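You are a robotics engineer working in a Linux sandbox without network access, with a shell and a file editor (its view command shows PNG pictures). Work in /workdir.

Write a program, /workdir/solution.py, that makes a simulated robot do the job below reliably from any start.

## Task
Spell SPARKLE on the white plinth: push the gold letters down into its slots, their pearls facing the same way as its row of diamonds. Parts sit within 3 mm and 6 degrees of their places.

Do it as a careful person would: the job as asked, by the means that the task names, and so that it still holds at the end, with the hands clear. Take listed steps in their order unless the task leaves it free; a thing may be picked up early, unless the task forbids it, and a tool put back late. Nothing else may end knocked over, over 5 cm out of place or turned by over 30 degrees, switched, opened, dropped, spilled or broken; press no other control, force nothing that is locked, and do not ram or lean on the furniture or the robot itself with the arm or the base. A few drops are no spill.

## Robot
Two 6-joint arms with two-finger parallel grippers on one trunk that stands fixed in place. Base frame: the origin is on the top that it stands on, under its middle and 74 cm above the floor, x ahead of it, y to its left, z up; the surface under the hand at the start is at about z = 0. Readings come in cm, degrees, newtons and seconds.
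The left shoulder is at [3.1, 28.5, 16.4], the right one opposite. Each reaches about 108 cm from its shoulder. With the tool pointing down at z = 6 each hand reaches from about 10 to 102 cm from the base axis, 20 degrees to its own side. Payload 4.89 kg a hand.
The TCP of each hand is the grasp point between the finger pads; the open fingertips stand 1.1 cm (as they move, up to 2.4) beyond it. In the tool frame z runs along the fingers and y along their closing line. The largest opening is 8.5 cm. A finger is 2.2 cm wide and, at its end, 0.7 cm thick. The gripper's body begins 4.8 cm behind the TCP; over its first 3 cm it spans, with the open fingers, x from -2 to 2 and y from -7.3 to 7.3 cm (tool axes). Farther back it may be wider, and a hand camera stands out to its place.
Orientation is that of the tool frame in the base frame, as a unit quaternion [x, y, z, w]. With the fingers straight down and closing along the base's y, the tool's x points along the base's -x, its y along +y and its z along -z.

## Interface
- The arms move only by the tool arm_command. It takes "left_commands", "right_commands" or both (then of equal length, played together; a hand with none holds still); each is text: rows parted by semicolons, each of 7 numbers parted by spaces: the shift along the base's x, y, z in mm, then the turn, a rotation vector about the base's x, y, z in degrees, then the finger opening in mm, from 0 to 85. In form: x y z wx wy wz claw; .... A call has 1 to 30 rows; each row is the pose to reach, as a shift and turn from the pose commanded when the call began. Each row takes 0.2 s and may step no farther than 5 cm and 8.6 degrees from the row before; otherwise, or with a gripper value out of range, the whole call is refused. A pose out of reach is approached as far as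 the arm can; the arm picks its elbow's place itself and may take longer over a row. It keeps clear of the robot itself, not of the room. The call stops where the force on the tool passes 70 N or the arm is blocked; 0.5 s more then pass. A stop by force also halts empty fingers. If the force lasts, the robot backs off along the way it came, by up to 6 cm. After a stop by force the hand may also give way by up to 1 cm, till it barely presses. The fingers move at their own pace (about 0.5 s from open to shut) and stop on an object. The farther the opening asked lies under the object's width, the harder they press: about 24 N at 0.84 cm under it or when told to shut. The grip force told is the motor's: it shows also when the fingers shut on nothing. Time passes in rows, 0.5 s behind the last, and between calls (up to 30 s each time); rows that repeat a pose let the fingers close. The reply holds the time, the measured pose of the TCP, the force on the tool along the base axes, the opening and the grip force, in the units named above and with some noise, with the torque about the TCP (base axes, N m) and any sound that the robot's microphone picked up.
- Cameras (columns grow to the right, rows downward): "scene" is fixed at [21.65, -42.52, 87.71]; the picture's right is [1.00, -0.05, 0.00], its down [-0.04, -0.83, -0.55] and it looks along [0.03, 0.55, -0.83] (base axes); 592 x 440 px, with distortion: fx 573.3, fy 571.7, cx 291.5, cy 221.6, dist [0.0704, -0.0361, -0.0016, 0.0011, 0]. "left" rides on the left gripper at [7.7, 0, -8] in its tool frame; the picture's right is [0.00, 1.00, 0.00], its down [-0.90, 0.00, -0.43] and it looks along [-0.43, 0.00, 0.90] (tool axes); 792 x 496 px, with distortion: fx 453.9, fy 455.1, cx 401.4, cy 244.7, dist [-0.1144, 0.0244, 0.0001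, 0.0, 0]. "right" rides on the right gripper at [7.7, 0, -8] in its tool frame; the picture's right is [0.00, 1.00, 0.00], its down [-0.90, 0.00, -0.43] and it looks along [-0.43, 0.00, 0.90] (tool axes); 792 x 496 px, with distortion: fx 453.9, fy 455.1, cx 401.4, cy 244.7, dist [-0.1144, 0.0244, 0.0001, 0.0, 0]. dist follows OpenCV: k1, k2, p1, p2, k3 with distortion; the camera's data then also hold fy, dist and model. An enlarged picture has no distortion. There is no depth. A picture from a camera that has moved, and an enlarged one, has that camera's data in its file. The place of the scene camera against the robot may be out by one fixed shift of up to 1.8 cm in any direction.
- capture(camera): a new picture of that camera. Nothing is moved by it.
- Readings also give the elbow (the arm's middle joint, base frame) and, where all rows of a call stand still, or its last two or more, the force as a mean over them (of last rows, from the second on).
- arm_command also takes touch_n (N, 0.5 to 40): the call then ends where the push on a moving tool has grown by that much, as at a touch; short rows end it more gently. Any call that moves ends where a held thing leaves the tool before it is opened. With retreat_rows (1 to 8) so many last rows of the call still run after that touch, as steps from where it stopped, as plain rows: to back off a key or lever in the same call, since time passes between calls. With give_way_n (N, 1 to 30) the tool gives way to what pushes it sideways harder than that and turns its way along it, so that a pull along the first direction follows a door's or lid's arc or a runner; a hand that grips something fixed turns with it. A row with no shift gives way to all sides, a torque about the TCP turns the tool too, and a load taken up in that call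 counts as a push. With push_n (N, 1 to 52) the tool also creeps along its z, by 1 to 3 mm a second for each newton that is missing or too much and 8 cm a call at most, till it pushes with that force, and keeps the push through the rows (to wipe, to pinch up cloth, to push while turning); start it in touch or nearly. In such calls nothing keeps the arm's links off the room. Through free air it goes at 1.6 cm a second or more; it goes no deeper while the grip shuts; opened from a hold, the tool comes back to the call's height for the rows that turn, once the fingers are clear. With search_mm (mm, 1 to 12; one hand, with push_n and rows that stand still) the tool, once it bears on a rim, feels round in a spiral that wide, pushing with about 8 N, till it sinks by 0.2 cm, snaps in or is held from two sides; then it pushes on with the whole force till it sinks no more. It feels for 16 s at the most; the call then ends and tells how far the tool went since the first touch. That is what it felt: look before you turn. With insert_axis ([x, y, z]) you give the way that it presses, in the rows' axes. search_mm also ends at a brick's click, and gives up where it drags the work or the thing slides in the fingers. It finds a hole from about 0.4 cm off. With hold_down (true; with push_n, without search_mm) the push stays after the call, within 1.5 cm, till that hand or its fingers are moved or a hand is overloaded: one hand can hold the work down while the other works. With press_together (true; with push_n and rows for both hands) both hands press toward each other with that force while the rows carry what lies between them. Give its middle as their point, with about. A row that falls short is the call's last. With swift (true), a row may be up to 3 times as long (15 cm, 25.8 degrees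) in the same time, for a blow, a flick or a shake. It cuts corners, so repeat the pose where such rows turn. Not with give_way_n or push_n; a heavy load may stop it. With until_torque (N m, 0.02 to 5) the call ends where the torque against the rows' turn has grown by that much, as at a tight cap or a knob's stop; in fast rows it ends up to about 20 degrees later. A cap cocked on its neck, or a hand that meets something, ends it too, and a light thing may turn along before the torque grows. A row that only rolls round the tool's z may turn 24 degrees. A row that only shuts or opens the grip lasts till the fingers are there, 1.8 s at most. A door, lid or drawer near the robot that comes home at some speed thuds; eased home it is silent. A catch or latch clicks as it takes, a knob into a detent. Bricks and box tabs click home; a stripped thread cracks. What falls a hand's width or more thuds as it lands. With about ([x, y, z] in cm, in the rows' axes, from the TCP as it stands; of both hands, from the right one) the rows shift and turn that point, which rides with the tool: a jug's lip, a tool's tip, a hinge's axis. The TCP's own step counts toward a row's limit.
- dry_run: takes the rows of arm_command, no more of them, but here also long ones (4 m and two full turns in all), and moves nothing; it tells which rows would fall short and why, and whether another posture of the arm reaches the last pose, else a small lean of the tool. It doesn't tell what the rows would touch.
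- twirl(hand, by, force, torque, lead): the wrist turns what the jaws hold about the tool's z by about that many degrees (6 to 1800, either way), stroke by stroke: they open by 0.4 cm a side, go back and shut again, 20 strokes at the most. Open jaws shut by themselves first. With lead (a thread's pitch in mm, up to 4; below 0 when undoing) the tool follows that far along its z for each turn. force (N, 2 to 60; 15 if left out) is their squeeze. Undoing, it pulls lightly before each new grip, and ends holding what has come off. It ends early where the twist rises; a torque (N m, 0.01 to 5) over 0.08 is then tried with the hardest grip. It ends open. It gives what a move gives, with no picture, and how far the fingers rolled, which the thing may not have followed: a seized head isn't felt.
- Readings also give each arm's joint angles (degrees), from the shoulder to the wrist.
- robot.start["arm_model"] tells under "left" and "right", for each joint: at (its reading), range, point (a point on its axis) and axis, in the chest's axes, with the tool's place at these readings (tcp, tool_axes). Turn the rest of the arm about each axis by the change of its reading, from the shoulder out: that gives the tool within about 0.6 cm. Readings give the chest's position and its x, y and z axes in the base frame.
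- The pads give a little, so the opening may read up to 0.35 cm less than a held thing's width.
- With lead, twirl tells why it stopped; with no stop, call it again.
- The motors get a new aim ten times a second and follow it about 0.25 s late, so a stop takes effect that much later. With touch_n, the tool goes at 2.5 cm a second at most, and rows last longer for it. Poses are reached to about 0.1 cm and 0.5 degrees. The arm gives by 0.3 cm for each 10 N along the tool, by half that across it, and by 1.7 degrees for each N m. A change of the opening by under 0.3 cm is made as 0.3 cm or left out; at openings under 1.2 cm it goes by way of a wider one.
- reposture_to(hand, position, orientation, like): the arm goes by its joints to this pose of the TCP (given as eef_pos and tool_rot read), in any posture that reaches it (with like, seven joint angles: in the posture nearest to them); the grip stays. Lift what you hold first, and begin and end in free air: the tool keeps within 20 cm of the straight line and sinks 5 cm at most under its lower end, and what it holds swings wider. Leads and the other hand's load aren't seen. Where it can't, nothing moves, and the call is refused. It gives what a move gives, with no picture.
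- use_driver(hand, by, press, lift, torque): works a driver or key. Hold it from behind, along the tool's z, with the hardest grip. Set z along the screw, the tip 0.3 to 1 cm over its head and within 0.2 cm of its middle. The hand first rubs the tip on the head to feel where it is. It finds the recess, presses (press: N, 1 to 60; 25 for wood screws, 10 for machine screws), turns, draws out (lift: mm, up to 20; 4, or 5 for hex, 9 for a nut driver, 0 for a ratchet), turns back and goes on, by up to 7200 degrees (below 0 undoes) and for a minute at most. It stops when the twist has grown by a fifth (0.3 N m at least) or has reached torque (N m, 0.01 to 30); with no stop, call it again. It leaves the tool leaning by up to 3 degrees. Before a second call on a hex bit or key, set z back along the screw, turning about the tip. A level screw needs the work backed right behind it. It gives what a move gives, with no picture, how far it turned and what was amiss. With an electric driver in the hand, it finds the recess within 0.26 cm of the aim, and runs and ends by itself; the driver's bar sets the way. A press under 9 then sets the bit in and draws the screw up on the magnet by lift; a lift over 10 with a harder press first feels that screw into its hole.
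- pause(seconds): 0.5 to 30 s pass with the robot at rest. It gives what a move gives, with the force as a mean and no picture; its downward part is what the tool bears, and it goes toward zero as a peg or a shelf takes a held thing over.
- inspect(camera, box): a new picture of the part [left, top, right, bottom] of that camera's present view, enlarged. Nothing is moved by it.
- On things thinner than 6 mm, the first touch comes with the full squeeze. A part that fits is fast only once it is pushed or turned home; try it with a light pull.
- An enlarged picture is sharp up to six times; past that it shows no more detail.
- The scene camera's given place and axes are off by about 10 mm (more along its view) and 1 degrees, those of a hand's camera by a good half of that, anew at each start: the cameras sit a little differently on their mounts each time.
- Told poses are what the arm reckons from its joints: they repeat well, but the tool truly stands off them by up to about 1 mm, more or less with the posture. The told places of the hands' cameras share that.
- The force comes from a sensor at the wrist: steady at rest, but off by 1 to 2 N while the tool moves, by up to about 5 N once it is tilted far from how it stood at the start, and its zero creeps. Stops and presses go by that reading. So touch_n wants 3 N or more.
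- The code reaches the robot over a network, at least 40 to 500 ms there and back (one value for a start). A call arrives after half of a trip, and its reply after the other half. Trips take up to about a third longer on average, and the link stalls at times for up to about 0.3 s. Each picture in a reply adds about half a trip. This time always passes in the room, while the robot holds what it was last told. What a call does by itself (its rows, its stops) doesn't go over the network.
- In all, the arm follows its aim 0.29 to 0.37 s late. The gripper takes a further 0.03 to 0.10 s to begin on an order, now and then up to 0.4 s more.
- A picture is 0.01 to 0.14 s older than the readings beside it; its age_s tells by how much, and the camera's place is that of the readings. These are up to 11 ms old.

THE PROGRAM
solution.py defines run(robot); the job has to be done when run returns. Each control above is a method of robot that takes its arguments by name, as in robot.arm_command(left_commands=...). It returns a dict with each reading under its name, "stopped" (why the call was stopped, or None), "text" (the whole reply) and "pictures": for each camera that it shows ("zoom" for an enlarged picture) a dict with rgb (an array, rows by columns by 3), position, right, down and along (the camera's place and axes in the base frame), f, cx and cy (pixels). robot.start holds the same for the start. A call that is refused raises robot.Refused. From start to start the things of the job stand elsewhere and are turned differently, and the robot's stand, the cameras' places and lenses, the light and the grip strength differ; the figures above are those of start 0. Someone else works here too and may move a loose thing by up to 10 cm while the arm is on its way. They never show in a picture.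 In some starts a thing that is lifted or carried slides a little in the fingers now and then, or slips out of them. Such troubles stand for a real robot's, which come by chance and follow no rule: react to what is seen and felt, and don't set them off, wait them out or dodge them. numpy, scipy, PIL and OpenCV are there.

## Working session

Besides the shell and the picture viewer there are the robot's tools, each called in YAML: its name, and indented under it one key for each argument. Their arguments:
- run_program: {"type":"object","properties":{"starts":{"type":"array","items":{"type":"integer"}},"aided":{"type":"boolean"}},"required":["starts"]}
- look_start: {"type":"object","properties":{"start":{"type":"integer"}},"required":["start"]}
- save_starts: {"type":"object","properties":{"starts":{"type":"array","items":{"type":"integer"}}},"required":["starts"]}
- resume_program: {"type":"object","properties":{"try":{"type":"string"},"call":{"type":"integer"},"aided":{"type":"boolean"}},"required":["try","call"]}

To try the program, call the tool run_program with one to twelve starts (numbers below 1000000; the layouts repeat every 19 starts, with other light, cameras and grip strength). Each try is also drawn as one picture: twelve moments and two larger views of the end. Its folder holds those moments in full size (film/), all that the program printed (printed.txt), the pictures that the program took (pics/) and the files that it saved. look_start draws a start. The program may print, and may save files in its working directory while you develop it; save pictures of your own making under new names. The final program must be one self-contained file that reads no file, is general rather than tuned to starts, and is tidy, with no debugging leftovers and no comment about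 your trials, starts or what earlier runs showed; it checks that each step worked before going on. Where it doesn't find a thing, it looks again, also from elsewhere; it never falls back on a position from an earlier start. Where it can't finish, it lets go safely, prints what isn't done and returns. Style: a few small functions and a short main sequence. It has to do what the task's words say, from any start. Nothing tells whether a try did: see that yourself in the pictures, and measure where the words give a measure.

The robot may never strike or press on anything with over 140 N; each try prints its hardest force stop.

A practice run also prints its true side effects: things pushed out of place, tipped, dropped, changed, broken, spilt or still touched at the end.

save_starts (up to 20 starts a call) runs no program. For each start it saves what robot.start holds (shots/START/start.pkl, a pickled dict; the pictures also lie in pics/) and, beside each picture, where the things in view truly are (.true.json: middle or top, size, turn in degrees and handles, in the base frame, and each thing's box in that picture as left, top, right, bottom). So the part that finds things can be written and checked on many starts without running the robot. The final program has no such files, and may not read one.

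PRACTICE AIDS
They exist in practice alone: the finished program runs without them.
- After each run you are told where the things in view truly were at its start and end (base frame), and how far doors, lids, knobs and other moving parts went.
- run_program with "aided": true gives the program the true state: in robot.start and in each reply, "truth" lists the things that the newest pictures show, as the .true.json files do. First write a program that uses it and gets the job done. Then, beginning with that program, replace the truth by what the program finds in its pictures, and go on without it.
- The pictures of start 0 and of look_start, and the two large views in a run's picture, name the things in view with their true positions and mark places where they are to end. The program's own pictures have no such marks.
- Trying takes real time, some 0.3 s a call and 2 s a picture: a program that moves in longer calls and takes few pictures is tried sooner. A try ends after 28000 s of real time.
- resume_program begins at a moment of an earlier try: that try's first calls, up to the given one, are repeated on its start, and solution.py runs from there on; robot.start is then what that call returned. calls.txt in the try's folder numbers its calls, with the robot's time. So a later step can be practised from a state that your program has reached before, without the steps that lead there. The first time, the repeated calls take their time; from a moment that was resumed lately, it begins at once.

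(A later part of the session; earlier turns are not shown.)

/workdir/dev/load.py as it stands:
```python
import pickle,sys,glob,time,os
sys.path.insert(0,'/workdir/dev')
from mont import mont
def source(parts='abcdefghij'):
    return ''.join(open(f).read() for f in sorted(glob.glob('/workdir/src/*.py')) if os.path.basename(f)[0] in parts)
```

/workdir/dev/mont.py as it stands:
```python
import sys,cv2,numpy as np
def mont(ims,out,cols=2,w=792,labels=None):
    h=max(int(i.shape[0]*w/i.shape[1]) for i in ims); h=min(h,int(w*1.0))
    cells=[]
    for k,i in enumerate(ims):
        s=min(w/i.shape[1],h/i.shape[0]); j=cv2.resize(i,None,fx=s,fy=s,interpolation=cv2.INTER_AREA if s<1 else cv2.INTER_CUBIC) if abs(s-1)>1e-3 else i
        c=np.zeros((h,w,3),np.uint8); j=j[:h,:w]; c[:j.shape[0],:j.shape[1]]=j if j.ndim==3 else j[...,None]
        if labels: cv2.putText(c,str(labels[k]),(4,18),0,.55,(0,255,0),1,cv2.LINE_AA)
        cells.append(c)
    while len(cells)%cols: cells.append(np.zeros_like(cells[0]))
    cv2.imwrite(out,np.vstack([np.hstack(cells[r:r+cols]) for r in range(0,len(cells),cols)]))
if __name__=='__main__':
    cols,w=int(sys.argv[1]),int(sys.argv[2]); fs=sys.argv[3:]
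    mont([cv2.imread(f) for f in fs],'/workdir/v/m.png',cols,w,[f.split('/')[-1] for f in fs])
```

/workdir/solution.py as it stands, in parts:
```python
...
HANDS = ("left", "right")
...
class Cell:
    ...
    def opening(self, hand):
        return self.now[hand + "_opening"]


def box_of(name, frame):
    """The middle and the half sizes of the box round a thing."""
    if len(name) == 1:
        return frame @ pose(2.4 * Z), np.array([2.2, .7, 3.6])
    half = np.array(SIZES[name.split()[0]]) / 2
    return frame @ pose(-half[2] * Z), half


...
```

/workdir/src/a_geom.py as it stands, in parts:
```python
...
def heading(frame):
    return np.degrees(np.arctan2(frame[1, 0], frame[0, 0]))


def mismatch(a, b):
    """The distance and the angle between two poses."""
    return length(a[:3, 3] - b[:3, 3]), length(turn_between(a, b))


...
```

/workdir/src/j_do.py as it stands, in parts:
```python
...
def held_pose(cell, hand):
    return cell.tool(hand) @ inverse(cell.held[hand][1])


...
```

```bash
cd /workdir && cat src/j_do.py; cat dev/x_collect.py | head -80; cat dev/common.py dev/edit.py
```

```text
# ---------------------------------------------------------------- the steps

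IN_HAND = (1, .3, 1, 3, 10, 3)


def held_pose(cell, hand):
    return cell.tool(hand) @ inverse(cell.held[hand][1])


def measure_hold(cell, hand, views):
    """Note how a letter lies in the fingers; it may have slid or turned between them."""
    (letter, grip), tool, boxes = cell.held[hand], cell.tool(hand), boxes_but(cell.things, None)
    fits = []
    for drop, angle in product((0, 1), (0, -12, 12, -25, 25, -45, 45)):
        start = pose(-drop * Z) @ tool @ pose(1.5 * Z, turn(angle * Y)) @ pose(-1.5 * Z) @ inverse(grip)
        fits.append(fit(views, letter, start, (.8, .5, .3, .15, .1, .1), IN_HAND, boxes, tool[:3, :3]))
        if fits[-1][1] > .8:
            break
    frame, share = max(fits, key=lambda item: item[1])
    if share < .5:
        raise Trouble(f"{letter} is not seen in the {hand} hand")
    cell.held[hand] = letter, inverse(frame) @ tool


def close_on(cell, hand, letter, width):
    set_claw(cell, hand, 0)
    if abs(cell.opening(hand) - width) > .45:
        cell.unsure = True
        raise Trouble(f"the {hand} hand did not get a proper grip on {letter}")


def pick(cell, letter, hand, grip, width):
    frame, cell.claw[hand] = cell.things[letter], min(width + PLAY, 8.5)
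    tool, gripper = frame @ grip, gripper_balls(cell, hand)
    travel(cell, hand, raised(backed(tool), gripper), then=[tool, lifted(frame, tool, gripper)])
    feel(cell, hand, backed(tool))
    view = take_view(cell, hand, frame[:3, 3])
    seen, share = fit([view], letter, frame, (.5, .3, .15, .1), (.3, .3, 1e-4, 1e-4, 1e-4, 3), boxes_but(cell.things, letter))
    if share < .5 or mismatch(seen, frame)[0] > .5:
        cell.unsure = True
        del cell.things[letter]
        raise Trouble(f"{letter} is not where it was")
    del cell.things[letter]
    slide(cell, hand, backed(seen @ grip))
    feel(cell, hand, seen @ grip)
    close_on(cell, hand, letter, width)
    cell.held[hand] = letter, inverse(seen) @ cell.tool(hand)
    feel(cell, hand, pose(2 * Z) @ cell.tool(hand), 15)
    withdraw(cell, hand)
    if not on_faces(grip):
        measure_hold(cell, hand, [take_view(cell, hand, cell.tool(hand)[:3, 3])])


def fetch(cell):
    """Pick up the first letter that is easy to get, or else the least hard one."""
    plans = []
    for letter in WORD:
        if letter in cell.things and letter not in seated(cell):
            plans.append((*plan_pick(cell, letter), letter))
            if plans[-1][0] < 2.3:
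                break
    cost, hand, grip, width, letter = min(plans, key=lambda plan: plan[0], default=[np.inf] * 5)
    if cost == np.inf:
        cell.unsure = True
        raise Trouble("no letter can be picked up")
    pick(cell, letter, hand, grip, width)


def hand_over(cell, giver):
    taker, (letter, hold) = OTHER[giver], cell.held[giver]
    grip, width, frame = plan_handover(cell, giver)
    travel(cell, giver, frame @ hold)
    cell.claw[taker] = width + PLAY
    travel(cell, taker, backed(frame @ grip), shoo=False)
    measure_hold(cell, giver, [take_view(cell, hand, frame[:3, 3]) for hand in HANDS])
    distance, angle = mismatch(held_pose(cell, giver), frame)
    if distance > .6 or angle > 7:
        raise Trouble(f"{letter} has shifted in the {giver} hand")
    frame = held_pose(cell, giver)
    slide(cell, taker, backed(frame @ grip))
    feel(cell, taker, frame @ grip)
    close_on(cell, taker, letter, width)
    cell.held = {taker: (letter, inverse(frame) @ cell.tool(taker))}
    withdraw(cell, giver)


def sight_slot(cell, hand, watchers):
    """Measure the plinth and the held letter in the same pictures, so that the arms' errors drop out."""
    letter, frame = cell.held[hand][0], held_pose(cell, hand)
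    views = [take_view(cell, camera, frame[:3, 3]) for camera in (*watchers, hand)]
    boxes = boxes_but(cell.things, "plinth") + [box_of(letter, frame)]
    plinth = fit_plinth(views[0], cell.things["plinth"], ON_TABLE, boxes)
    if plinth is None:
        cell.unsure = True
        raise Trouble("the plinth is not where it was")
    move_plinth(cell, plinth)
    for view in views[1:]:
        seen = fit([view], "plinth", plinth, (.3, .15, .1), (.1, .1, 1e-4, 1e-4, 1e-4, .3), boxes)[0]
        view.camera = plinth @ inverse(seen) @ view.camera
    measure_hold(cell, hand, views)


def over_slot(cell, hand, height):
    letter, grip = cell.held[hand]
    return pose(height * Z) @ cell.slot(letter) @ grip


def insertable(cell, hand):
    letter, grip = cell.held[hand]
    return np.isfinite(insert_costs(cell, hand, letter, grip[None], np.array([cell.opening(hand)]))[0])


def insert(cell, hand):
    letter = cell.held[hand][0]
    slot = cell.slot(letter)
    travel(cell, hand, raised(over_slot(cell, hand, 0), gripper_balls(cell, hand)), then=[over_slot(cell, hand, 0)])
    sides = [towards(side * slot[:3, 1] + .7 * Z) for side in (-1, 1)]
    view = look(cell, [OTHER[hand]], slot[:3, 3] + 5 * Z, 28, lambda ways: np.minimum(sides[0](ways), sides[1](ways)))
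    watchers = [view.hand] if view else []
    sight_slot(cell, hand, watchers)
    if not insertable(cell, hand):
        raise Trouble(f"{letter} has turned in the {hand} hand")
    slide(cell, hand, raised(over_slot(cell, hand, 0), gripper_balls(cell, hand)))
    feel(cell, hand, over_slot(cell, hand, 2.2))
    for attempt in range(4):
        sight_slot(cell, hand, watchers)
        aside = pose(cell.dice.normal(size=3) * (X + Y) * .1 * (attempt > 1))
        slide(cell, hand, aside @ over_slot(cell, hand, 1.8), .5)
        slide(cell, hand, aside @ over_slot(cell, hand, -.6), .15, touch_n=8)
        sight_slot(cell, hand, watchers)
        distance, angle = mismatch(held_pose(cell, hand), cell.slot(letter))
        if distance < .25 and angle < 4:
            cell.things[letter], cell.held = cell.slot(letter), {}
            return withdraw(cell, hand)
        slide(cell, hand, pose((2.2 - held_pose(cell, hand)[2, 3] + slot[2, 3]) * Z) @ cell.tool(hand), .5)
    raise Trouble(f"{letter} does not go into its slot")


def put_down(cell, hand):
    """Lower the held letter onto a free part of the table and let go."""
    spots = cell.dice.uniform((35, -10, 3), (55, 45, 3), (200, 3))
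    spot = spots[np.minimum(things_gap(cell.things, np.insert(spots, 3, 0, axis=1)[:, None]), 12).argmax()]
    tool = pose(spot, np.diag([-1, 1, -1]))
    travel(cell, hand, raised(tool, gripper_balls(cell, hand)))
    slide(cell, hand, pose(-2 * Z) @ tool, .3, touch_n=4)
    cell.held, cell.unsure = {}, True
    withdraw(cell, hand)


def check_word(cell):
    """Look at the plinth from both sides; True if every letter stands in its slot."""
    plinth = cell.things["plinth"]
    views = [look(cell, HANDS, plinth[:3, 3] + 2 * Z, 38, towards(side * plinth[:3, 1] + Z)) for side in (-1, 1)]
    views = list(filter(None, views))
    for view in views:
        seen = fit_plinth(view, plinth, ON_TABLE, boxes_but(cell.things, "plinth"))
        if seen is None:
            cell.unsure = True
            raise Trouble("the plinth is not where it was")
        view.camera = plinth @ inverse(seen) @ view.camera
    for letter in WORD:
        frame, share = fit(views, letter, cell.slot(letter), (.3, .15, .1), IN_HAND, boxes_but(cell.things, letter), plinth[:3, :3])
        cell.things[letter] = frame
        if share < .5 or letter not in seated(cell):
            del cell.things[letter]
            cell.unsure = True
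    return not cell.unsure


def clear_hands(cell):
    """Take each hand out of the clutter and away from the other one."""
    for hand in cell.free_hands() + list(cell.held):
        gripper, other = (moved_balls(cell.tool(h), gripper_balls(cell, h)) for h in (hand, OTHER[hand]))
        if room_gap(gripper, CLUTTER) < 0 or ball_gap(gripper, other) < 1:
            withdraw(cell, hand)


def advance(cell, stuck):
    """Take the next step; True once the word stands complete."""
    clear_hands(cell)
    holder = next(iter(cell.held), None)
    if holder and stuck:
        put_down(cell, holder)
    elif cell.unsure:
        survey(cell)
    elif holder:
        (insert if insertable(cell, holder) else hand_over)(cell, holder)
    elif len(seated(cell)) < len(WORD):
        fetch(cell)
    else:
        return check_word(cell)
    return False


def leave(cell):
    clear_hands(cell)
    for hand in list(cell.held):
        put_down(cell, hand)
    for hand in HANDS:
        go_home(cell, hand)


def run(robot):
    cell, done, steps_in_hand = Cell(robot, robot.start), False, 0
    while not done and cell.setbacks < 20:
        try:
            done = advance(cell, stuck=steps_in_hand > 7)
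        except (Trouble, robot.Refused) as trouble:
            print("Setback:", trouble)
            cell.setbacks += 1
        steps_in_hand = steps_in_hand + 1 if cell.held else 0
    try:
        leave(cell)
    except (Trouble, robot.Refused) as trouble:
        print("Could not park the arms:", trouble)
    print(f"{WORD} stands complete." if done else f"Not done: {[letter for letter in WORD if letter not in seated(cell)]}")
import pickle,time
LOG=[];TRUTH={}
class Spy:
    def __init__(s,r): s.r=r; s.start=r.start
    def __getattr__(s,n):
        def f(**k):
            out=getattr(s.r,n)(**k)
            for t in out.get('truth',[]):
                nm=t['name'][5].upper() if t['name'].startswith('gold') else ('plinth' if 'plinth' in t['name'] else 'stand %d'%(t['centre'][1]>15))
                if nm in TRUTH and TRUTH[nm]['centre']!=t['centre']: print('MOVED',nm,TRUTH[nm]['centre'],t['centre'],n)
                TRUTH[nm]=t
            return out
        return f
def keep(tag,f):
    try: v=f()
    except Trouble as e: print(tag,'TROUBLE',e); return
    LOG.append((tag,dict(v.__dict__),dict(TRUTH))); return v
def run(robot):
    cell=Cell(Spy(robot),robot.start); cell.things['clutter']=pose([35,15,9]); t0=time.process_time()
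    for h,y in (('right',-20),('right',0),('left',25),('left',45),('left',62)):
        for az in (0,180):
            keep(('survey',),lambda:look(cell,[h],[32,y,0],48,towards(bearing(az,72))))
    for n,t in TRUTH.items():
        c=np.array(t['centre']); R=turn(t['yaw']*Z)
        cell.things[n]=pose(c+(-2.4 if len(n)==1 else t['size'][2]/2)*Z,R)
    P=cell.things['plinth']
    for h in HANDS:
        for k,(az,el,ro) in enumerate(((0,88,0),(90,58,120),(210,58,240),(330,58,60))):
            keep(('cal',),lambda:look(cell,[h],P[:3,3],30,towards(bearing(az,el)),bearing(ro,0)))
    for s in (1,-1):
        v=keep(('side',s),lambda:look(cell,HANDS,P[:3,3]-1.4*Z+s*3.5*P[:3,1],24,towards(unit(s*P[:3,1]+.6*Z))))
        if v: keep(('sidez',s),lambda:take_view(cell,v.hand,[300,185,500,305]))
    del cell.things['clutter']
    for n in 'SPARKLET':
        if n not in TRUTH: print('missing',n); continue
        t=TRUTH[n]; c=np.array(t['centre']); seen=[]
        for k in range(3):
            def dis(s):
                d=np.abs(s[:,2]-(.99 if k==0 else .75))*4
                for a in seen: d=d+np.maximum(0,s@a-.55)*5
                return d
            v=keep(('near',n),lambda:look(cell,HANDS if k==0 or not v else [v.hand],c,22,dis))
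            if v:
                seen.append(unit(v.camera[:3,3]-c))
                if k==0 and t['centre'][2]<1: keep(('zoom',n),lambda:take_view(cell,v.hand,[230,140,570,350]))
    print('cpu',time.process_time()-t0,len(LOG))
    pickle.dump(LOG,open('log.pkl','wb'))
from load import *
exec(source('abcdefghijk'))
def loadrun(d):
    L=pickle.load(open(d+'/log.pkl','rb')); out=[]; M=pickle.load(open(d+'/mount.pkl','rb'))
    for tag,v,tr in L:
        v=View(**v,distance=0); v.distance={'survey':48,'cal':30,'side':24,'sidez':24}.get(tag[0],22); v.camera=v.told@M[v.hand]
        if tag[0] in('near','zoom'): v.distance=length(v.eye-tr[tag[1]]['centre'])
        out.append((tag,v,tr))
    return out
def truth_blocks(tr):
    return {n:pose(np.array(t['centre'])+t['size'][2]/2*Z,turn(t['yaw']*Z)) for n,t in tr.items() if len(n)>1}
def overlay(view,letter,frame,r=5.5,out=300):
    c=view.pixels(box_of(letter,frame)[0][:3,3]); s=out/(2*r*view.scale(frame[:3,3]))
    M=np.array([[s,0,out/2-s*c[0]],[0,s,out/2-s*c[1]]]); im=cv2.warpAffine(view.rgb[:,:,::-1],M,(out,out),flags=cv2.INTER_CUBIC)
    p,g,m,t=find_edges(view,letter,frame,.1)
    for (u,v),tt,mm in zip(view.pixels(p)@M[:,:2].T+M[:,2],t,m): cv2.circle(im,(int(u),int(v)),1,(0,255,0) if tt>.5 and abs(mm)<1.5 else (255,0,255),-1)
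    return im
def edit(f,*pairs):
    f='/workdir/src/'+f; s=open(f).read()
    for a,b in pairs:
        assert s.count(a)>=1,(f,a); s=s.replace(a,b)
    open(f,'w').write(s)
def between(f,a,b,new):
    f='/workdir/src/'+f; s=open(f).read(); i=s.index(a); j=s.index(b,i) if b else len(s)
    open(f,'w').write(s[:i]+new+s[j:])
```

```bash
cd /workdir && cat dev/load.py dev/t_all.py dev/t_why.py; ls runs; cat shots/0/pics/000_scene.true.json | head -50; ls runs/007_start2; head -30 runs/007_start2/calls.txt
```

```text
import pickle,sys,glob,time,os
sys.path.insert(0,'/workdir/dev')
from mont import mont
def source(parts='abcdefghij'):
    return ''.join(open(f).read() for f in sorted(glob.glob('/workdir/src/*.py')) if os.path.basename(f)[0] in parts)
exec(open('/workdir/dev/t_why.py').read().split("if __name__")[0])
import json
def layout(s):
    T={}
    for f in glob.glob(f'/workdir/shots/{s}/pics/*.true.json')+glob.glob(f'/workdir/shots/{s+19}/pics/*.true.json'):
        for t in json.load(open(f))['things']:
            T[t['name'][5].upper() if t['name'].startswith('gold') else 'plinth' if 'plinth' in t['name'] else 'stand %d'%(t['centre'][1]>15)]=t
    th=truth_blocks(T)
    for n,t in T.items():
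        if len(n)>1: continue
        R=turn(t['yaw']*Z); c=np.array(t['centre'])
        if t['tilt']<5: pass
        elif c[2]<.65: R=R@turn(-92*X); c[2]=.62
        elif c[2]<.75: R=R@turn(90*X)
        else: continue
        th[n]=pose(c,R)@pose(-2.4*Z)
    return th
if __name__=='__main__':
  for l in WORD: g,w,c=grips_of(l); print(l,len(g),end=' ')
  print()
  for s in map(int,sys.argv[1:]):
    st=pickle.load(open('/workdir/shots/%s/start.pkl'%s,'rb')); cell=Cell(None,st); cell.things=layout(s); print(s,end=': ')
    for l in WORD:
        if l not in cell.things: print(l,'?',end='  '); continue
        cost,h,g,w=plan_pick(cell,l); print(l,'%.1f'%cost,h and h[0],'' if not h else '%.1f/%.0f'%(w,np.degrees(np.arccos(-(cell.things[l]@g)[2,2]))),end='  ')
        if not h: print(); why(cell,l)
    print(flush=True)
exec(open('/workdir/dev/common.py').read())
def why(cell,letter):
  frame=cell.things[letter]; grips,widths,c=grips_of(letter)
  for hand in HANDS:
    tools=frame@grips; wide,shut=hands_at(np.eye(4),widths+PLAY),hands_at(np.eye(4),widths)
    ok=(tools[:,2,2]<-.3)&(room_gap(moved_balls(tools,shut),0)>.12); n0=ok.sum()
    ok&=things_gap(cell.things,moved_balls(tools,wide))>.1; n1=ok.sum()
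    j=joints_for(hand,tools); ok&=np.isfinite(j[:,0]); print(letter,hand,'table',n0,'things',n1,'ik',ok.sum())
    R=[]
    for k in np.flatnonzero(ok):
        foot,upper,fore,end=arm_balls(hand,j[k]); g=moved_balls(tools[k],wide[k]); front,links=np.vstack([end,g]),np.vstack([upper,fore,end])
        o=arm_balls(OTHER[hand],HOME[hand])[0]
        gaps=[room_gap(links,8)-.5,ball_gap(np.vstack([links,g]),POST)-1,ball_gap(np.vstack([links,g]),o[:4])-1,ball_gap(g,foot)-2,ball_gap(end,foot)-2,ball_gap(front,upper)-2,ball_gap(g[-5:],fore[3:])-1]
        R.append((min(gaps),np.round(gaps,1),j[k].round(),tools[k,:3,2].round(2),widths[k].round(1),c[k].round(2),np.isfinite(joints_for(hand,np.array([backed(tools[k]),raised(backed(tools[k]),wide[k]),lifted(frame,tools[k],shut[k])]))[:,0])))
    for r in sorted(R,key=lambda r:-r[0])[:6]: print('   ',*r[1:])
if __name__=='__main__':
  poses=pickle.load(open('/workdir/v/poses.pkl','rb'))
  for s,l in (('12','E'),('2','K')):
    d='/workdir/runs/007_start'+s
    st=pickle.load(open('/workdir/shots/%s/start.pkl'%s,'rb'))
    cell=Cell(None,st); cell.things=truth_blocks(loadrun(d)[-1][2])|{n:f for dd,n,f in poses if dd==d}
    print(cell.things[l].round(2)); why(cell,l)
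003_start13
004_start0
005_start0
006_start0
007_start10
007_start12
007_start18
007_start2
008_start2
{"time_s": 0.0, "things": [{"name": "white plinth", "centre": [23.1, 14.7, 1.4], "size": [36.0, 7.0, 2.8], "yaw": -168.0, "tilt": 0, "foot_top_z": [0.0, 2.8], "box": [186, 183, 390, 263]}, {"name": "gold s-shaped letter", "centre": [31.5, -15.3, 4.4], "size": [4.4, 1.4, 7.2], "yaw": -90.0, "tilt": 0, "foot_top_z": [0.9, 8.0], "box": [347, 358, 361, 396]}, {"name": "gold p-shaped letter", "centre": [22.5, -16.9, 4.4], "size": [4.4, 1.4, 7.2], "yaw": -90.0, "tilt": 0, "foot_top_z": [0.9, 8.0], "box": [288, 369, 300, 410]}, {"name": "gold a-shaped letter", "centre": [22.0, 50.8, 4.4], "size": [4.4, 1.4, 7.2], "yaw": -90.0, "tilt": 0, "foot_top_z": [0.9, 8.0], "box": [271, 57, 279, 87]}, {"name": "gold r-shaped letter", "centre": [11.9, -8.6, 0.6], "size": [4.4, 1.4, 7.2], "yaw": 86.0, "tilt": 92, "foot_top_z": [-0.2, 1.5], "box": [200, 333, 248, 364]}, {"name": "gold k-shaped letter", "centre": [31.0, 52.3, 4.4], "size": [4.4, 1.4, 7.2], "yaw": -90.0, "tilt": 0, "foot_top_z": [0.9, 8.0], "box": [313, 47, 322, 82]}, {"name": "gold l-shaped letter", "centre": [19.0, -3.7, 3.6], "size": [4.4, 1.4, 7.2], "yaw": -2.0, "tilt": 0, "foot_top_z": [0.0, 7.2], "box": [255, 297, 282, 321]}, {"name": "gold e-shaped letter", "centre": [25.4, 37.2, 2.1], "size": [4.4, 1.4, 7.2], "yaw": -157.0, "tilt": 94, "foot_top_z": [-0.3, 4.5], "box": [277, 114, 312, 141]}, {"name": "letter stand", "centre": [27.0, -12.5, 1.0], "size": [15.6, 16.0, 2.0], "yaw": -90.0, "tilt": 0, "foot_top_z": [0.0, 2.1], "box": [269, 316, 380, 423]}]}calls.txt
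film
film.png
log.pkl
mount.pkl
pics
printed.txt
solution.py
1 2.8 s arm_command
2 3.1 s capture
3 5.9 s arm_command
4 6.2 s capture
5 10.5 s arm_command
6 10.8 s capture
7 14.3 s arm_command
8 14.6 s capture
9 17.6 s arm_command
10 17.9 s capture
11 20.8 s arm_command
12 21.1 s capture
13 25.3 s arm_command
14 25.6 s capture
15 28.4 s arm_command
16 28.8 s capture
17 31.8 s arm_command
18 32.1 s capture
19 35.6 s arm_command
20 35.9 s capture
21 40.6 s arm_command
22 40.9 s capture
23 46.0 s arm_command
24 46.3 s capture
25 52.0 s arm_command
26 56.6 s arm_command
27 56.9 s capture
28 63.1 s arm_command
29 65.6 s arm_command
30 65.9 s capture
```

```bash
cd /workdir && cat > dev/x_debug.py <<'EOF'


# ================================================================ DEBUG
import pickle,time,traceback
LOG=[];TRUTH={};CALLS=[0];DEPTH=[0];STACK=[]
def _short(t): return t['name'][5].upper() if t['name'].startswith('gold') else ('plinth' if 'plinth' in t['name'] else 'stand %d'%(t['centre'][1]>15))
class Spy:
    def __init__(s,r): s.r=r; s.start=r.start; s.t=0
    def __getattr__(s,n):
        def f(**k):
            CALLS[0]+=1
            try: out=getattr(s.r,n)(**k)
            except s.r.Refused as e: say('REFUSED',e,k); raise
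            s.t=out.get('t',s.t)
            if n=='arm_command':
                s.last=out
                if out['stopped']: say('STOP',out['stopped'],[np.round(out[h+'_contact_force'],1).tolist() for h in HANDS])
            for t in out.get('truth',[]): TRUTH[_short(t)]=t
            return out
        return f if n!='Refused' else s.r.Refused
def say(*a): print('%4d %6.1f'%(CALLS[0],ROBOT.t),' '*DEPTH[0],*a,flush=True)
def show(v):
    if isinstance(v,np.ndarray) and v.shape==(4,4): return 'P(%s r%s)'%(np.round(v[:3,3],2).tolist(),np.round(Rotation.from_matrix(v[:3,:3]).as_rotvec(degrees=True),1).tolist())
    if isinstance(v,np.ndarray): return str(np.round(v,2).tolist()) if v.size<8 else 'arr'
    if isinstance(v,(float,np.floating)): return '%.2f'%v
    if isinstance(v,(tuple,list)): return '('+' '.join(show(x) for x in v)+')' if len(v)<8 and not any(isinstance(x,View) for x in v) else '[%d]'%len(v)
    if isinstance(v,(Cell,View,dict)) or callable(v): return '.'
    return str(v)
def state(c): return dict(now={k:v for k,v in c.now.items() if k not in('pictures','truth')},claw=dict(c.claw),things=dict(c.things),held=dict(c.held),mount=dict(c.mount),front_known=c.front_known,unsure=c.unsure,setbacks=c.setbacks)
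def trace(name,enter=True,after=None):
    f=globals()[name]
    def g(*a,**k):
        if enter: say('>',name,*[show(x) for x in a if not isinstance(x,Cell)])
        if enter and a and isinstance(a[0],Cell): LOG.append(('state',CALLS[0],name,state(a[0]),[x for x in a[1:] if isinstance(x,(str,float,np.ndarray))]))
        DEPTH[0]+=1; STACK.append(name); t0=time.process_time()
        try: out=f(*a,**k)
        finally: DEPTH[0]-=1; STACK.pop()
        if after: after(a,out,time.process_time()-t0)
        return out
    globals()[name]=g
def res(name): return lambda a,out,dt: say('=',name,show(out),'cpu %.1f'%dt)
def versus(name,frame):
    c=box_of(name,frame)[0]; out='%s at %s yaw %.1f tilt %.0f'%(name,np.round(c[:3,3],2).tolist(),heading(frame),np.degrees(np.arccos(np.clip(frame[2,2],-1,1))))
    t=TRUTH.get(name)
    return out+(' | true %s %s %s'%(t['centre'],t['yaw'],t['tilt']) if t else '')
def _view(a,v,dt):
    d={k:getattr(v,k) for k in ('hand','lens','bend','told','camera','robot','distance')}; d['png']=cv2.imencode('.png',v.rgb)[1]
    LOG.append(('view',CALLS[0],tuple(STACK),d,state(a[0]),dict(TRUTH)))
def _things(a,o,dt):
    for n,f in a[0].things.items(): say('  ',versus(n,f))
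def _held(a,o,dt): say('  held',versus(a[0].held[a[1]][0],held_pose(a[0],a[1])),'grip',show(a[0].held[a[1]][1]),'open',a[0].opening(a[1]))
def _fit(a,o,dt):
    if STACK[-1:] and STACK[-1] in('pick','measure_hold','sight_slot','check_word','find_stands','fit_plinth'): say('  fit',a[1],'share %.2f moved %.2f %.1f'%(o[1],*mismatch(o[0],a[2])))
def _play(a,o,dt):
    if not o and not a[0].now['stopped']: say('SHORT',show(a[2][-1]),a[0].now['text'])
def _run(robot,_run=run):
    global ROBOT
    ROBOT=Spy(robot)
    for n in ('pick','hand_over','insert','put_down','fetch','calibrate','find_front','relocate_plinth','check_word','leave','sight_slot','find_stands'): trace(n)
    trace('survey',after=_things); trace('examine',after=res('examine')); trace('take_view',False,_view); trace('measure_hold',after=_held)
    trace('fit',False,_fit); trace('play',False,_play); trace('fit_plinth',False)
    trace('close_on',False,lambda a,o,dt:say('  closed',a[0].opening(a[1]),'want',show(a[3])))
    trace('solve_mount',False,lambda a,o,dt:say('  mount',show(o)))
    trace('plan_pick',False,lambda a,o,dt:say('  plan',a[1],show(o),'cpu %.1f'%dt))
    for n in ('recognise','diamond_evidence','plan_handover')+EXTRA: trace(n,False,res(n))
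    try: _run(ROBOT)
    except Exception: print(traceback.format_exc())
    say('END cpu %.0f'%time.process_time())
    pickle.dump(LOG,open('log.pkl','wb'))
EXTRA=()
run=_run
EOF
cat > dev/build.sh <<'EOF'
#!/bin/bash
cd /workdir
if [ "$1" = final ]; then cat src/*.py > solution.py; else cat src/*.py dev/x_debug.py > solution.py; fi
python3 -c "import solution" && wc -l solution.py
EOF
chmod +x dev/build.sh; dev/build.sh
```

```text
1577 solution.py
```

run_program:
  starts: [3,4]
  aided: true

```text
start 3: the program ran to its end; ended at 933 s after 428 calls; force stops 0; side effects: none; picture: runs/009_start3/film.png
truly, at the start (base frame, cm): white plinth middle [27.0, 11.7, 1.4], turned -140.0 degrees; gold s-shaped letter middle [44.0, -13.5, 0.7], turned 123.0 degrees; gold p-shaped letter middle [22.0, -4.4, 0.7], turned -153.0 degrees; gold a-shaped letter middle [35.9, 29.9, 0.7], turned 7.0 degrees; gold r-shaped letter middle [33.6, -30.1, 0.7], turned 22.0 degrees; gold k-shaped letter middle [32.7, 47.2, 4.4], turned -93.0 degrees; gold l-shaped letter middle [22.5, -14.7, 4.4], turned -90.0 degrees; gold e-shaped letter middle [32.3, 40.0, 4.4], turned -93.0 degrees; letter stand middle [27.0, -17.5, 1.0], turned -90.0 degrees
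truly, at the end (base frame, cm): white plinth middle [27.0, 11.7, 1.4], turned -140.0 degrees; gold a-shaped letter middle [35.9, 29.9, 0.7], turned 7.0 degrees; gold k-shaped letter middle [32.7, 47.2, 4.4], turned -93.0 degrees; gold e-shaped letter middle [32.3, 40.0, 4.4], turned -93.0 degrees; gold t-shaped letter middle [23.3, 38.9, 4.4], turned -93.0 degrees; letter stand middle [28.0, 43.0, 1.0], turned -93.0 degrees
 819.6       fit plinth share 0.98 moved 0.25 1.1
 373  819.6   > find_stands [10]
 373  819.6      fit stand 1 share 0.59 moved 0.40 2.5
 373  819.6      fit stand 2 share 0.92 moved 0.17 0.1
 373  819.6      fit stand 3 share 0.22 moved 0.72 1.8
 373  819.6   > examine [18.41, 88.79, 3.37] ()
 379  834.4    = recognise (E P([14.86, 89.81, 0.88] r[-31.9, -15.1, 2.8]) False) cpu 2.7
 381  841.3    = recognise (R P([22.46, 89.69, 1.71] r[-28.2, -34.1, 7.9]) False) cpu 3.2
 383  846.3    = recognise (R P([14.65, 90.09, 0.83] r[-27.2, 11.3, -14.3]) False) cpu 2.9
 385  854.4    = recognise (R P([20.96, 91.44, 1.96] r[-33.8, -23.8, 115.3]) False) cpu 2.1
 386  861.6     STOP stopped in row 21 (left hand): the arm was blocked (hand on something outside); the commanded pose is now the measured one [[1.6, -0.8, 0.2], [0.1, 0.9, -0.4]]
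Setback: the left arm stopped on its way (stopped in row 21 (left hand): the arm was blocked (hand on something outside); the commanded pose is now the measured one)
 386  861.6  > survey
 399  884.5    STOP stopped in row 3 (left hand): the arm was blocked (hand on something outside); the commanded pose is now the measured one [[2.2, -0.4, 0.7], [-0.3, 0.4, 0.1]]
Setback: the left arm stopped on its way (stopped in row 3 (left hand): the arm was blocked (hand on something outside); the commanded pose is now the measured one)
 399  884.5  > survey
 412  907.6    STOP stopped in row 4 (left hand): the arm was blocked (hand on something outside); the commanded pose is now the measured one [[1.9, 0.1, 0.9], [-0.2, 0.5, 0.2]]
Setback: the left arm stopped on its way (stopped in row 4 (left hand): the arm was blocked (hand on something outside); the commanded pose is now the measured one)
 412  907.6  > survey
 427  930.9    STOP stopped in row 4 (left hand): the arm was blocked; the commanded pose is now the measured one [[1.5, 0.6, 0.7], [-0.9, 1.3, -0.1]]
Setback: the left arm stopped on its way (stopped in row 4 (left hand): the arm was blocked; the commanded pose is now the measured one)
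 427  930.9  > leave
 428  932.8    STOP stopped in row 3 (left hand): the arm was blocked (hand on something outside); the commanded pose is now the measured one [[1.7, -0.5, 0.8], [-0.6, 1.4, -0.3]]
Could not park the arms: the left arm stopped on its way (stopped in row 3 (left hand): the arm was blocked (hand on something outside); the commanded pose is now the measured one)
Not done: ['S', 'P', 'A', 'R', 'K', 'L', 'E']
 428  932.8  END cpu 143

start 4: the program ran to its end; ended at 689 s after 304 calls; force stops 0; side effects: none; picture: runs/009_start4/film.png
truly, at the start (base frame, cm): white plinth middle [31.2, 17.5, 1.4], turned -158.0 degrees; gold s-shaped letter middle [38.6, 3.1, 2.0], turned -84.0 degrees; gold p-shaped letter middle [27.5, -16.9, 4.4], turned -90.0 degrees; gold a-shaped letter middle [27.3, 52.2, 4.4], turned -92.0 degrees; gold r-shaped letter middle [43.8, -14.7, 0.6], turned -101.0 degrees; gold k-shaped letter middle [36.3, 53.5, 4.4], turned -92.0 degrees; gold l-shaped letter middle [20.2, -15.3, 0.7], turned -151.0 degrees; gold e-shaped letter middle [39.9, 39.7, 2.1], turned -105.0 degrees; letter stand middle [32.0, -12.5, 1.0], turned -90.0 degrees
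truly, at the end (base frame, cm): white plinth middle [31.2, 17.5, 1.4], turned -158.0 degrees; gold s-shaped letter middle [45.2, 23.1, 5.2], turned -158.0 degrees; gold p-shaped letter middle [40.6, 21.2, 5.2], turned -158.0 degrees; gold a-shaped letter middle [35.9, 19.4, 5.2], turned -157.0 degrees; gold r-shaped letter middle [31.3, 17.5, 5.2], turned -158.0 degrees; gold k-shaped letter middle [26.6, 15.6, 5.2], turned -158.0 degrees; gold l-shaped letter middle [22.0, 13.7, 5.2], turned -158.0 degrees; gold e-shaped letter middle [17.3, 11.9, 5.2], turned -158.0 degrees
-106.0 94 grip P([2.43, -1.88, 3.0] r[-85.3, -41.4, 34.2]) open 6.1
 271  607.0  > hand_over left
 271  607.0   = plan_handover (P([-2.02, -0.1, 4.93] r[178.5, 0.0, 23.5]) 1.20 P([43.67, -3.49, 19.07] r[-1.5, -45.2, 122.2])) cpu 1.4
 276  622.1   > measure_hold left [2]
 276  622.1      fit E share 0.91 moved 0.24 1.1
 276  622.1     held E at [42.8, -4.63, 21.08] yaw 131.8 tilt 38 | true [42.9, -4.6, 21.0] 132.0 36 grip P([2.21, -1.93, 2.94] r[-84.2, -41.8, 34.1]) open 6.1
 279  629.0     closed 1.2 want 1.20
 281  633.0  > insert right
 286  652.5   > sight_slot right (left)
 288  652.5       fit plinth share 0.87 moved 0.25 0.4
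 288  652.5      fit plinth share 0.83 moved 0.13 0.0
 288  652.5    > measure_hold right [2]
 288  652.5       fit E share 0.92 moved 0.18 0.9
 288  652.5      held E at [17.68, 11.92, 13.7] yaw -157.8 tilt 1 | true [17.7, 12.0, 13.7] -158.0 0 grip P([-1.98, -0.12, 5.01] r[178.1, -0.3, 25.0]) open 1.2
 290  657.9   > sight_slot right (left)
 292  657.9       fit plinth share 0.79 moved 0.03 0.1
 292  657.9      fit plinth share 0.81 moved 0.16 0.0
 292  657.9    > measure_hold right [2]
 292  657.9       fit E share 0.90 moved 0.03 0.7
 292  657.9      held E at [17.38, 11.91, 7.39] yaw -158.2 tilt 0 | true [17.3, 11.9, 7.4] -158.0 0 grip P([-1.95, -0.12, 5.03] r[178.2, -0.5, 24.0]) open 1.2
 294  663.6    STOP stopped in row 16 (right hand): the force on the tool changed by as much as was asked; the commanded pose now lies on the row's line, as far along as the tool got [[-0.8, -0.2, -0.1], [0.2, -1.3, 0.0]]
 294  663.6   > sight_slot right (left)
 296  663.6       fit plinth share 0.62 moved 0.08 0.1
 296  663.6      fit plinth share 0.81 moved 0.15 0.0
 296  663.6    > measure_hold right [2]
 296  663.6       fit E share 0.85 moved 0.10 0.6
 296  663.6      held E at [17.41, 11.84, 5.08] yaw -157.6 tilt 1 | true [17.3, 11.9, 5.2] -158.0 0 grip P([-1.9, -0.17, 5.13] r[178.4, -0.8, 23.2]) open 1.2
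 298  668.2  > check_word
 302  678.7      fit plinth share 0.67 moved 0.14 0.1
 302  678.7      fit plinth share 0.67 moved 0.12 0.1
 302  678.7     fit S share 0.90 moved 0.05 1.1
 302  678.7     fit P share 0.82 moved 0.02 0.3
 302  678.7     fit A share 0.91 moved 0.04 1.6
 302  678.7     fit R share 0.89 moved 0.01 0.3
 302  678.7     fit K share 0.95 moved 0.02 0.4
 302  678.7     fit L share 0.96 moved 0.03 0.3
 302  678.7     fit E share 0.97 moved 0.04 0.4
 302  678.7  > leave
SPARKLE stands complete.
 304  688.8  END cpu 71
```

```bash
cd /workdir; cut -c1-220 runs/009_start3/printed.txt | head -150
```

```text
   0    0.0  > survey
  20   32.7   > calibrate left
  22   39.1       fit plinth share 0.97 moved 1.16 0.7
  24   45.3       fit plinth share 0.97 moved 1.28 1.0
  26   50.0       fit plinth share 0.96 moved 1.11 0.9
  28   53.9       fit plinth share 0.97 moved 1.40 0.7
  28   53.9      mount (P([-0.12, -0.09, -1.12] r[-0.5, 0.1, -0.4]) P([27.06, 11.77, 2.8] r[0.0, -0.0, 40.1]) 0.33)
  28   53.9   > calibrate right
  30   57.7       fit plinth share 0.97 moved 0.18 1.4
  33   65.4       fit plinth share 0.97 moved 0.54 1.2
  35   70.1       fit plinth share 0.96 moved 0.38 1.3
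  38   79.9       fit plinth share 0.97 moved 0.21 1.3
  38   79.9      mount (P([-0.62, 0.68, -0.01] r[0.4, -0.2, -0.1]) P([26.97, 11.78, 2.8] r[0.0, -0.0, 40.1]) 0.35)
  38   79.9   > find_stands [10]
  38   79.9      fit stand 1 share 0.83 moved 0.10 0.0
  38   79.9      fit stand 2 share 0.70 moved 0.34 3.1
  38   79.9      fit stand 3 share 0.10 moved 0.41 2.0
  38   79.9   > find_front
  40   87.5       fit plinth share 0.97 moved 0.21 1.2
  40   87.5    = diamond_evidence -1.13 cpu 0.0
  42   92.3       fit plinth share 0.97 moved 0.34 1.0
  42   92.3    = diamond_evidence 2.31 cpu 0.0
  42   92.3   > examine [6.01, 88.86, 2.25] ()
  48  109.2    = recognise (R P([8.92, 92.71, 2.21] r[-23.4, -69.6, 15.7]) False) cpu 2.7
  50  117.4    = recognise (R P([9.19, 92.48, 1.98] r[-22.3, -70.0, 13.9]) False) cpu 3.0
  52  125.6    = recognise (R P([4.68, 93.22, 2.84] r[-15.7, 101.3, -28.4]) False) cpu 3.3
  54  134.1    = recognise (R P([3.95, 91.82, 1.71] r[-42.4, 72.9, -38.9]) False) cpu 3.0
  56  140.7   = examine False cpu 12.8
  56  140.7   > examine [11.92, 87.28, 3.4] [7]
  56  140.7    = recognise (R P([14.57, 90.99, 0.62] r[-52.4, 2.1, 163.0]) False) cpu 2.8
  58  147.5    = recognise (R P([10.28, 92.04, 2.43] r[-16.0, 97.9, -24.2]) False) cpu 3.1
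  60  156.2    = recognise (R P([10.27, 91.84, 2.02] r[-17.8, 90.5, -23.1]) False) cpu 3.1
  62  164.5    = recognise (R P([15.05, 91.72, 2.08] r[101.7, -31.0, -125.6]) False) cpu 2.8
  64  172.4    = recognise (R P([9.0, 91.29, 1.83] r[-35.8, 70.1, -29.6]) False) cpu 2.1
  66  178.2    = recognise (R P([16.41, 90.23, 1.47] r[4.2, -53.7, 2.8]) False) cpu 2.8
  68  184.4    = recognise (R P([13.55, 95.46, 1.72] r[65.0, -113.7, 96.8]) False) cpu 2.5
  71  194.8   = examine False cpu 20.0
  71  194.8   > examine [20.75, 86.88, 3.58] [14]
  71  194.8    = recognise (R P([18.23, 90.59, 1.59] r[-91.3, 44.9, 17.9]) False) cpu 2.8
  72  201.1     STOP stopped in row 9 (left hand): the arm was blocked; the commanded pose is now the measured one [[0.9, 0.1, 0.8], [-1.0, 1.1, -0.3]]
Setback: the left arm stopped on its way (stopped in row 9 (left hand): the arm was blocked; the commanded pose is now the measured one)
  72  201.1  > survey
  85  227.0    STOP stopped in row 4 (left hand): the arm was blocked (hand on something outside); the commanded pose is now the measured one [[1.2, -0.4, 0.2], [-0.7, 0.4, 0.1]]
Setback: the left arm stopped on its way (stopped in row 4 (left hand): the arm was blocked (hand on something outside); the commanded pose is now the measured one)
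  85  227.0  > survey
 106  270.4   > relocate_plinth
 108  275.2       fit plinth share 0.98 moved 0.25 1.1
 108  275.2   > find_stands [10]
 108  275.2      fit stand 1 share 0.76 moved 0.13 0.1
 108  275.2      fit stand 2 share 0.60 moved 0.02 0.2
 108  275.2      fit stand 3 share 0.25 moved 0.62 0.2
 108  275.2   > examine [18.4, 88.81, 3.38] ()
 114  291.0    = recognise (R P([14.75, 89.71, 0.72] r[-32.1, -31.8, 6.7]) False) cpu 2.1
 116  297.2    = recognise (R P([14.73, 89.72, 0.72] r[-32.1, -31.4, 6.6]) False) cpu 3.1
 118  302.1    = recognise (R P([14.54, 90.1, 0.92] r[-27.7, 12.2, -14.1]) False) cpu 3.0
 120  310.2    = recognise (K P([23.28, 89.45, 0.96] r[31.2, -38.4, -22.5]) False) cpu 3.0
 122  317.8   = examine False cpu 11.9
 122  317.8   > examine [26.82, 88.46, 2.2] [7]
 122  317.8    = recognise (R P([23.77, 90.36, -0.13] r[-75.6, 5.8, 0.8]) False) cpu 3.0
 124  329.5    SHORT P([34.91, 90.23, 14.61] r[156.8, -34.8, -27.0]) t: 329.5
left_eef_pos: [33.99, 89.97, 14.52]
left_tool_rot: [0.952, -0.247, -0.134, 0.12]
left_contact_force: [-36.2, -15.0, 1.4]
left_torque: [1.16, -3.07, -2.28]
left_opening: 8.51
left_grasp_force: 0.0
left_joint angles: [-67.8, 22.2, 0.0, 91.7, 97.8, 103.3, 85.0]
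left_elbow: [12.71, 56.6, 55.82]
right_eef_pos: [31.28, 10.18, 32.24]
right_tool_rot: [0.25, 0.94, 0.052, -0.226]
right_contact_force: [-0.2, 0.8, -0.3]
right_torque: [-0.02, 0.01, 0.03]
right_opening: 8.51
right_grasp_force: 0.1
right_joint angles: [40.2, 11.0, 0.0, 82.5, 82.8, 65.2, 67.6]
right_elbow: [11.78, -36.18, 58.11]
left joints allow a turn about the tool's z of: [260.0, -80.0]
chest position: [0.01, 0.01, 16.41]
chest axes: [[1.0, 0.0, 0.0002], [0.0, 1.0, 0.0001], [-0.0002, -0.0001, 1.0]]
hardest press of base, trunk or arm so far: 44 N
stops so far: 2
Setback: the left arm stopped on its way (None)
 124  329.5  > survey
 139  355.3    STOP stopped in row 3 (left hand): the arm was blocked; the commanded pose is now the measured one [[-0.1, 1.1, 0.7], [-0.1, 1.9, -0.4]]
Setback: the left arm stopped on its way (stopped in row 3 (left hand): the arm was blocked; the commanded pose is now the measured one)
 139  355.3  > survey
 153  386.2    STOP stopped in row 3 (left hand): the arm was blocked; the commanded pose is now the measured one [[0.5, 0.4, 0.3], [-0.2, 0.6, 0.2]]
Setback: the left arm stopped on its way (stopped in row 3 (left hand): the arm was blocked; the commanded pose is now the measured one)
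 153  386.2  > survey
 168  410.6    STOP stopped in row 3 (left hand): the arm was blocked; the commanded pose is now the measured one [[0.0, 0.3, 0.2], [-0.4, 1.3, -0.3]]
Setback: the left arm stopped on its way (stopped in row 3 (left hand): the arm was blocked; the commanded pose is now the measured one)
 168  410.6  > survey
 183  434.7    STOP stopped in row 3 (left hand): the arm was blocked; the commanded pose is now the measured one [[0.1, 0.1, 0.4], [-0.7, 1.2, 0.4]]
Setback: the left arm stopped on its way (stopped in row 3 (left hand): the arm was blocked; the commanded pose is now the measured one)
 183  434.7  > survey
 198  458.9    STOP stopped in row 4 (left hand): the arm was blocked; the commanded pose is now the measured one [[0.3, -0.2, 0.3], [-0.6, 1.7, 0.3]]
Setback: the left arm stopped on its way (stopped in row 4 (left hand): the arm was blocked; the commanded pose is now the measured one)
 198  458.9  > survey
 213  483.0    STOP stopped in row 3 (left hand): the arm was blocked; the commanded pose is now the measured one [[0.4, -0.2, 0.8], [-0.6, 1.1, 0.1]]
Setback: the left arm stopped on its way (stopped in row 3 (left hand): the arm was blocked; the commanded pose is now the measured one)
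 213  483.0  > survey
 233  516.8   > relocate_plinth
 235  521.3       fit plinth share 0.98 moved 0.28 1.1
 235  521.3   > find_stands [10]
 235  521.3      fit stand 1 share 0.76 moved 0.15 0.0
 235  521.3      fit stand 2 share 0.58 moved 0.04 0.1
 235  521.3      fit stand 3 share 0.14 moved 0.30 6.9
 235  521.3   > examine [25.2, 89.23, 2.12] ()
 236  529.7     STOP stopped in row 10 (left hand): the arm was blocked (hand on something outside); the commanded pose is now the measured one [[1.2, 0.8, 0.2], [0.5, 0.4, 0.2]]
Setback: the left arm stopped on its way (stopped in row 10 (left hand): the arm was blocked (hand on something outside); the commanded pose is now the measured one)
 236  529.7  > survey
 258  570.5   > relocate_plinth
 260  575.2       fit plinth share 0.98 moved 0.25 1.1
 260  575.2   > find_stands [10]
 260  575.2      fit stand 1 share 0.71 moved 0.16 0.1
 260  575.2      fit stand 2 share 0.91 moved 0.20 0.1
 260  575.2      fit stand 3 share 0.13 moved 0.52 3.1
 260  575.2   > examine [18.0, 88.83, 3.39] ()
 266  590.4    = recognise (R P([20.71, 91.86, 1.77] r[-24.4, -70.0, 11.9]) False) cpu 2.7
 268  598.7    = recognise (R P([16.34, 92.93, 2.77] r[-12.8, 104.4, -29.5]) False) cpu 3.4
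 270  607.2    = recognise (R P([15.86, 92.76, 2.68] r[128.0, 9.0, 95.0]) False) cpu 2.8
 272  615.2    = recognise (R P([19.88, 91.89, 2.05] r[-18.1, -90.1, 16.5]) False) cpu 3.1
 274  621.9   = examine False cpu 12.8
 274  621.9   > examine [24.8, 89.17, 3.37] [7]
 274  621.9    = recognise (R P([23.97, 92.52, -0.2] r[-32.9, -43.2, 85.3]) False) cpu 3.2
 276  629.7    = recognise (R P([23.15, 92.26, 0.68] r[-52.7, -22.3, 76.1]) False) cpu 3.0
 277  638.4     STOP stopped in row 20 (left hand): the arm was blocked (forearm on something outside); the commanded pose is now the measured one [[1.2, -0.1, 0.9], [-0.2, 1.1, 0.4]]
Setback: the left arm stopped on its way (stopped in row 20 (left hand): the arm was blocked (forearm on something outside); the commanded pose is now the measured one)
 277  638.4  > survey
 292  665.2    STOP stopped in row 5 (left hand): the arm was blocked; the commanded pose is now the measured one [[1.4, -0.2, 0.7], [-1.0, 1.5, 0.5]]
Setback: the left arm stopped on its way (stopped in row 5 (left hand): the arm was blocked; the commanded pose is now the measured one)
 292  665.2  > survey
 307  689.3    STOP stopped in row 5 (left hand): the arm was blocked; the commanded pose is now the measured one [[1.3, -0.2, 0.6], [-0.9, 1.7, 0.2]]
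Setback: the left arm stopped on its way (stopped in row 5 (left hand): the arm was blocked; the commanded pose is now the measured one)
 307  689.3  > survey
 321  717.1    STOP stopped in row 3 (left hand): the arm was blocked; the commanded pose is now the measured one [[0.9, 0.2, 0.6], [0.2, 0.6, 0.3]]
Setback: the left arm stopped on its way (stopped in row 3 (left hand): the arm was blocked; the commanded pose is now the measured one)
 321  717.1  > survey
 336  743.8    STOP stopped in row 3 (left hand): the arm was blocked; the commanded pose is now the measured one [[0.7, 0.1, 0.6], [-0.3, 0.9, -0.2]]
Setback: the left arm stopped on its way (stopped in row 3 (left hand): the arm was blocked; the commanded pose is now the measured one)
 336  743.8  > survey
 350  773.8    STOP stopped in row 3 (left hand): the arm was blocked; the commanded pose is now the measured one [[0.6, -0.1, 0.3], [-0.3, 0.4, 0.1]]
Setback: the left arm stopped on its way (stopped in row 3 (left hand): the arm was blocked; the commanded pose is now the measured one)
 350  773.8  > survey
 371  814.9   > relocate_plinth
 373  819.6       fit plinth share 0.98 moved 0.25 1.1
 373  819.6   > find_stands [10]
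 373  819.6      fit stand 1 share 0.59 moved 0.40 2.5
 373  819.6      fit stand 2 share 0.92 moved 0.17 0.1
 373  819.6      fit stand 3 share 0.22 moved 0.72 1.8
```

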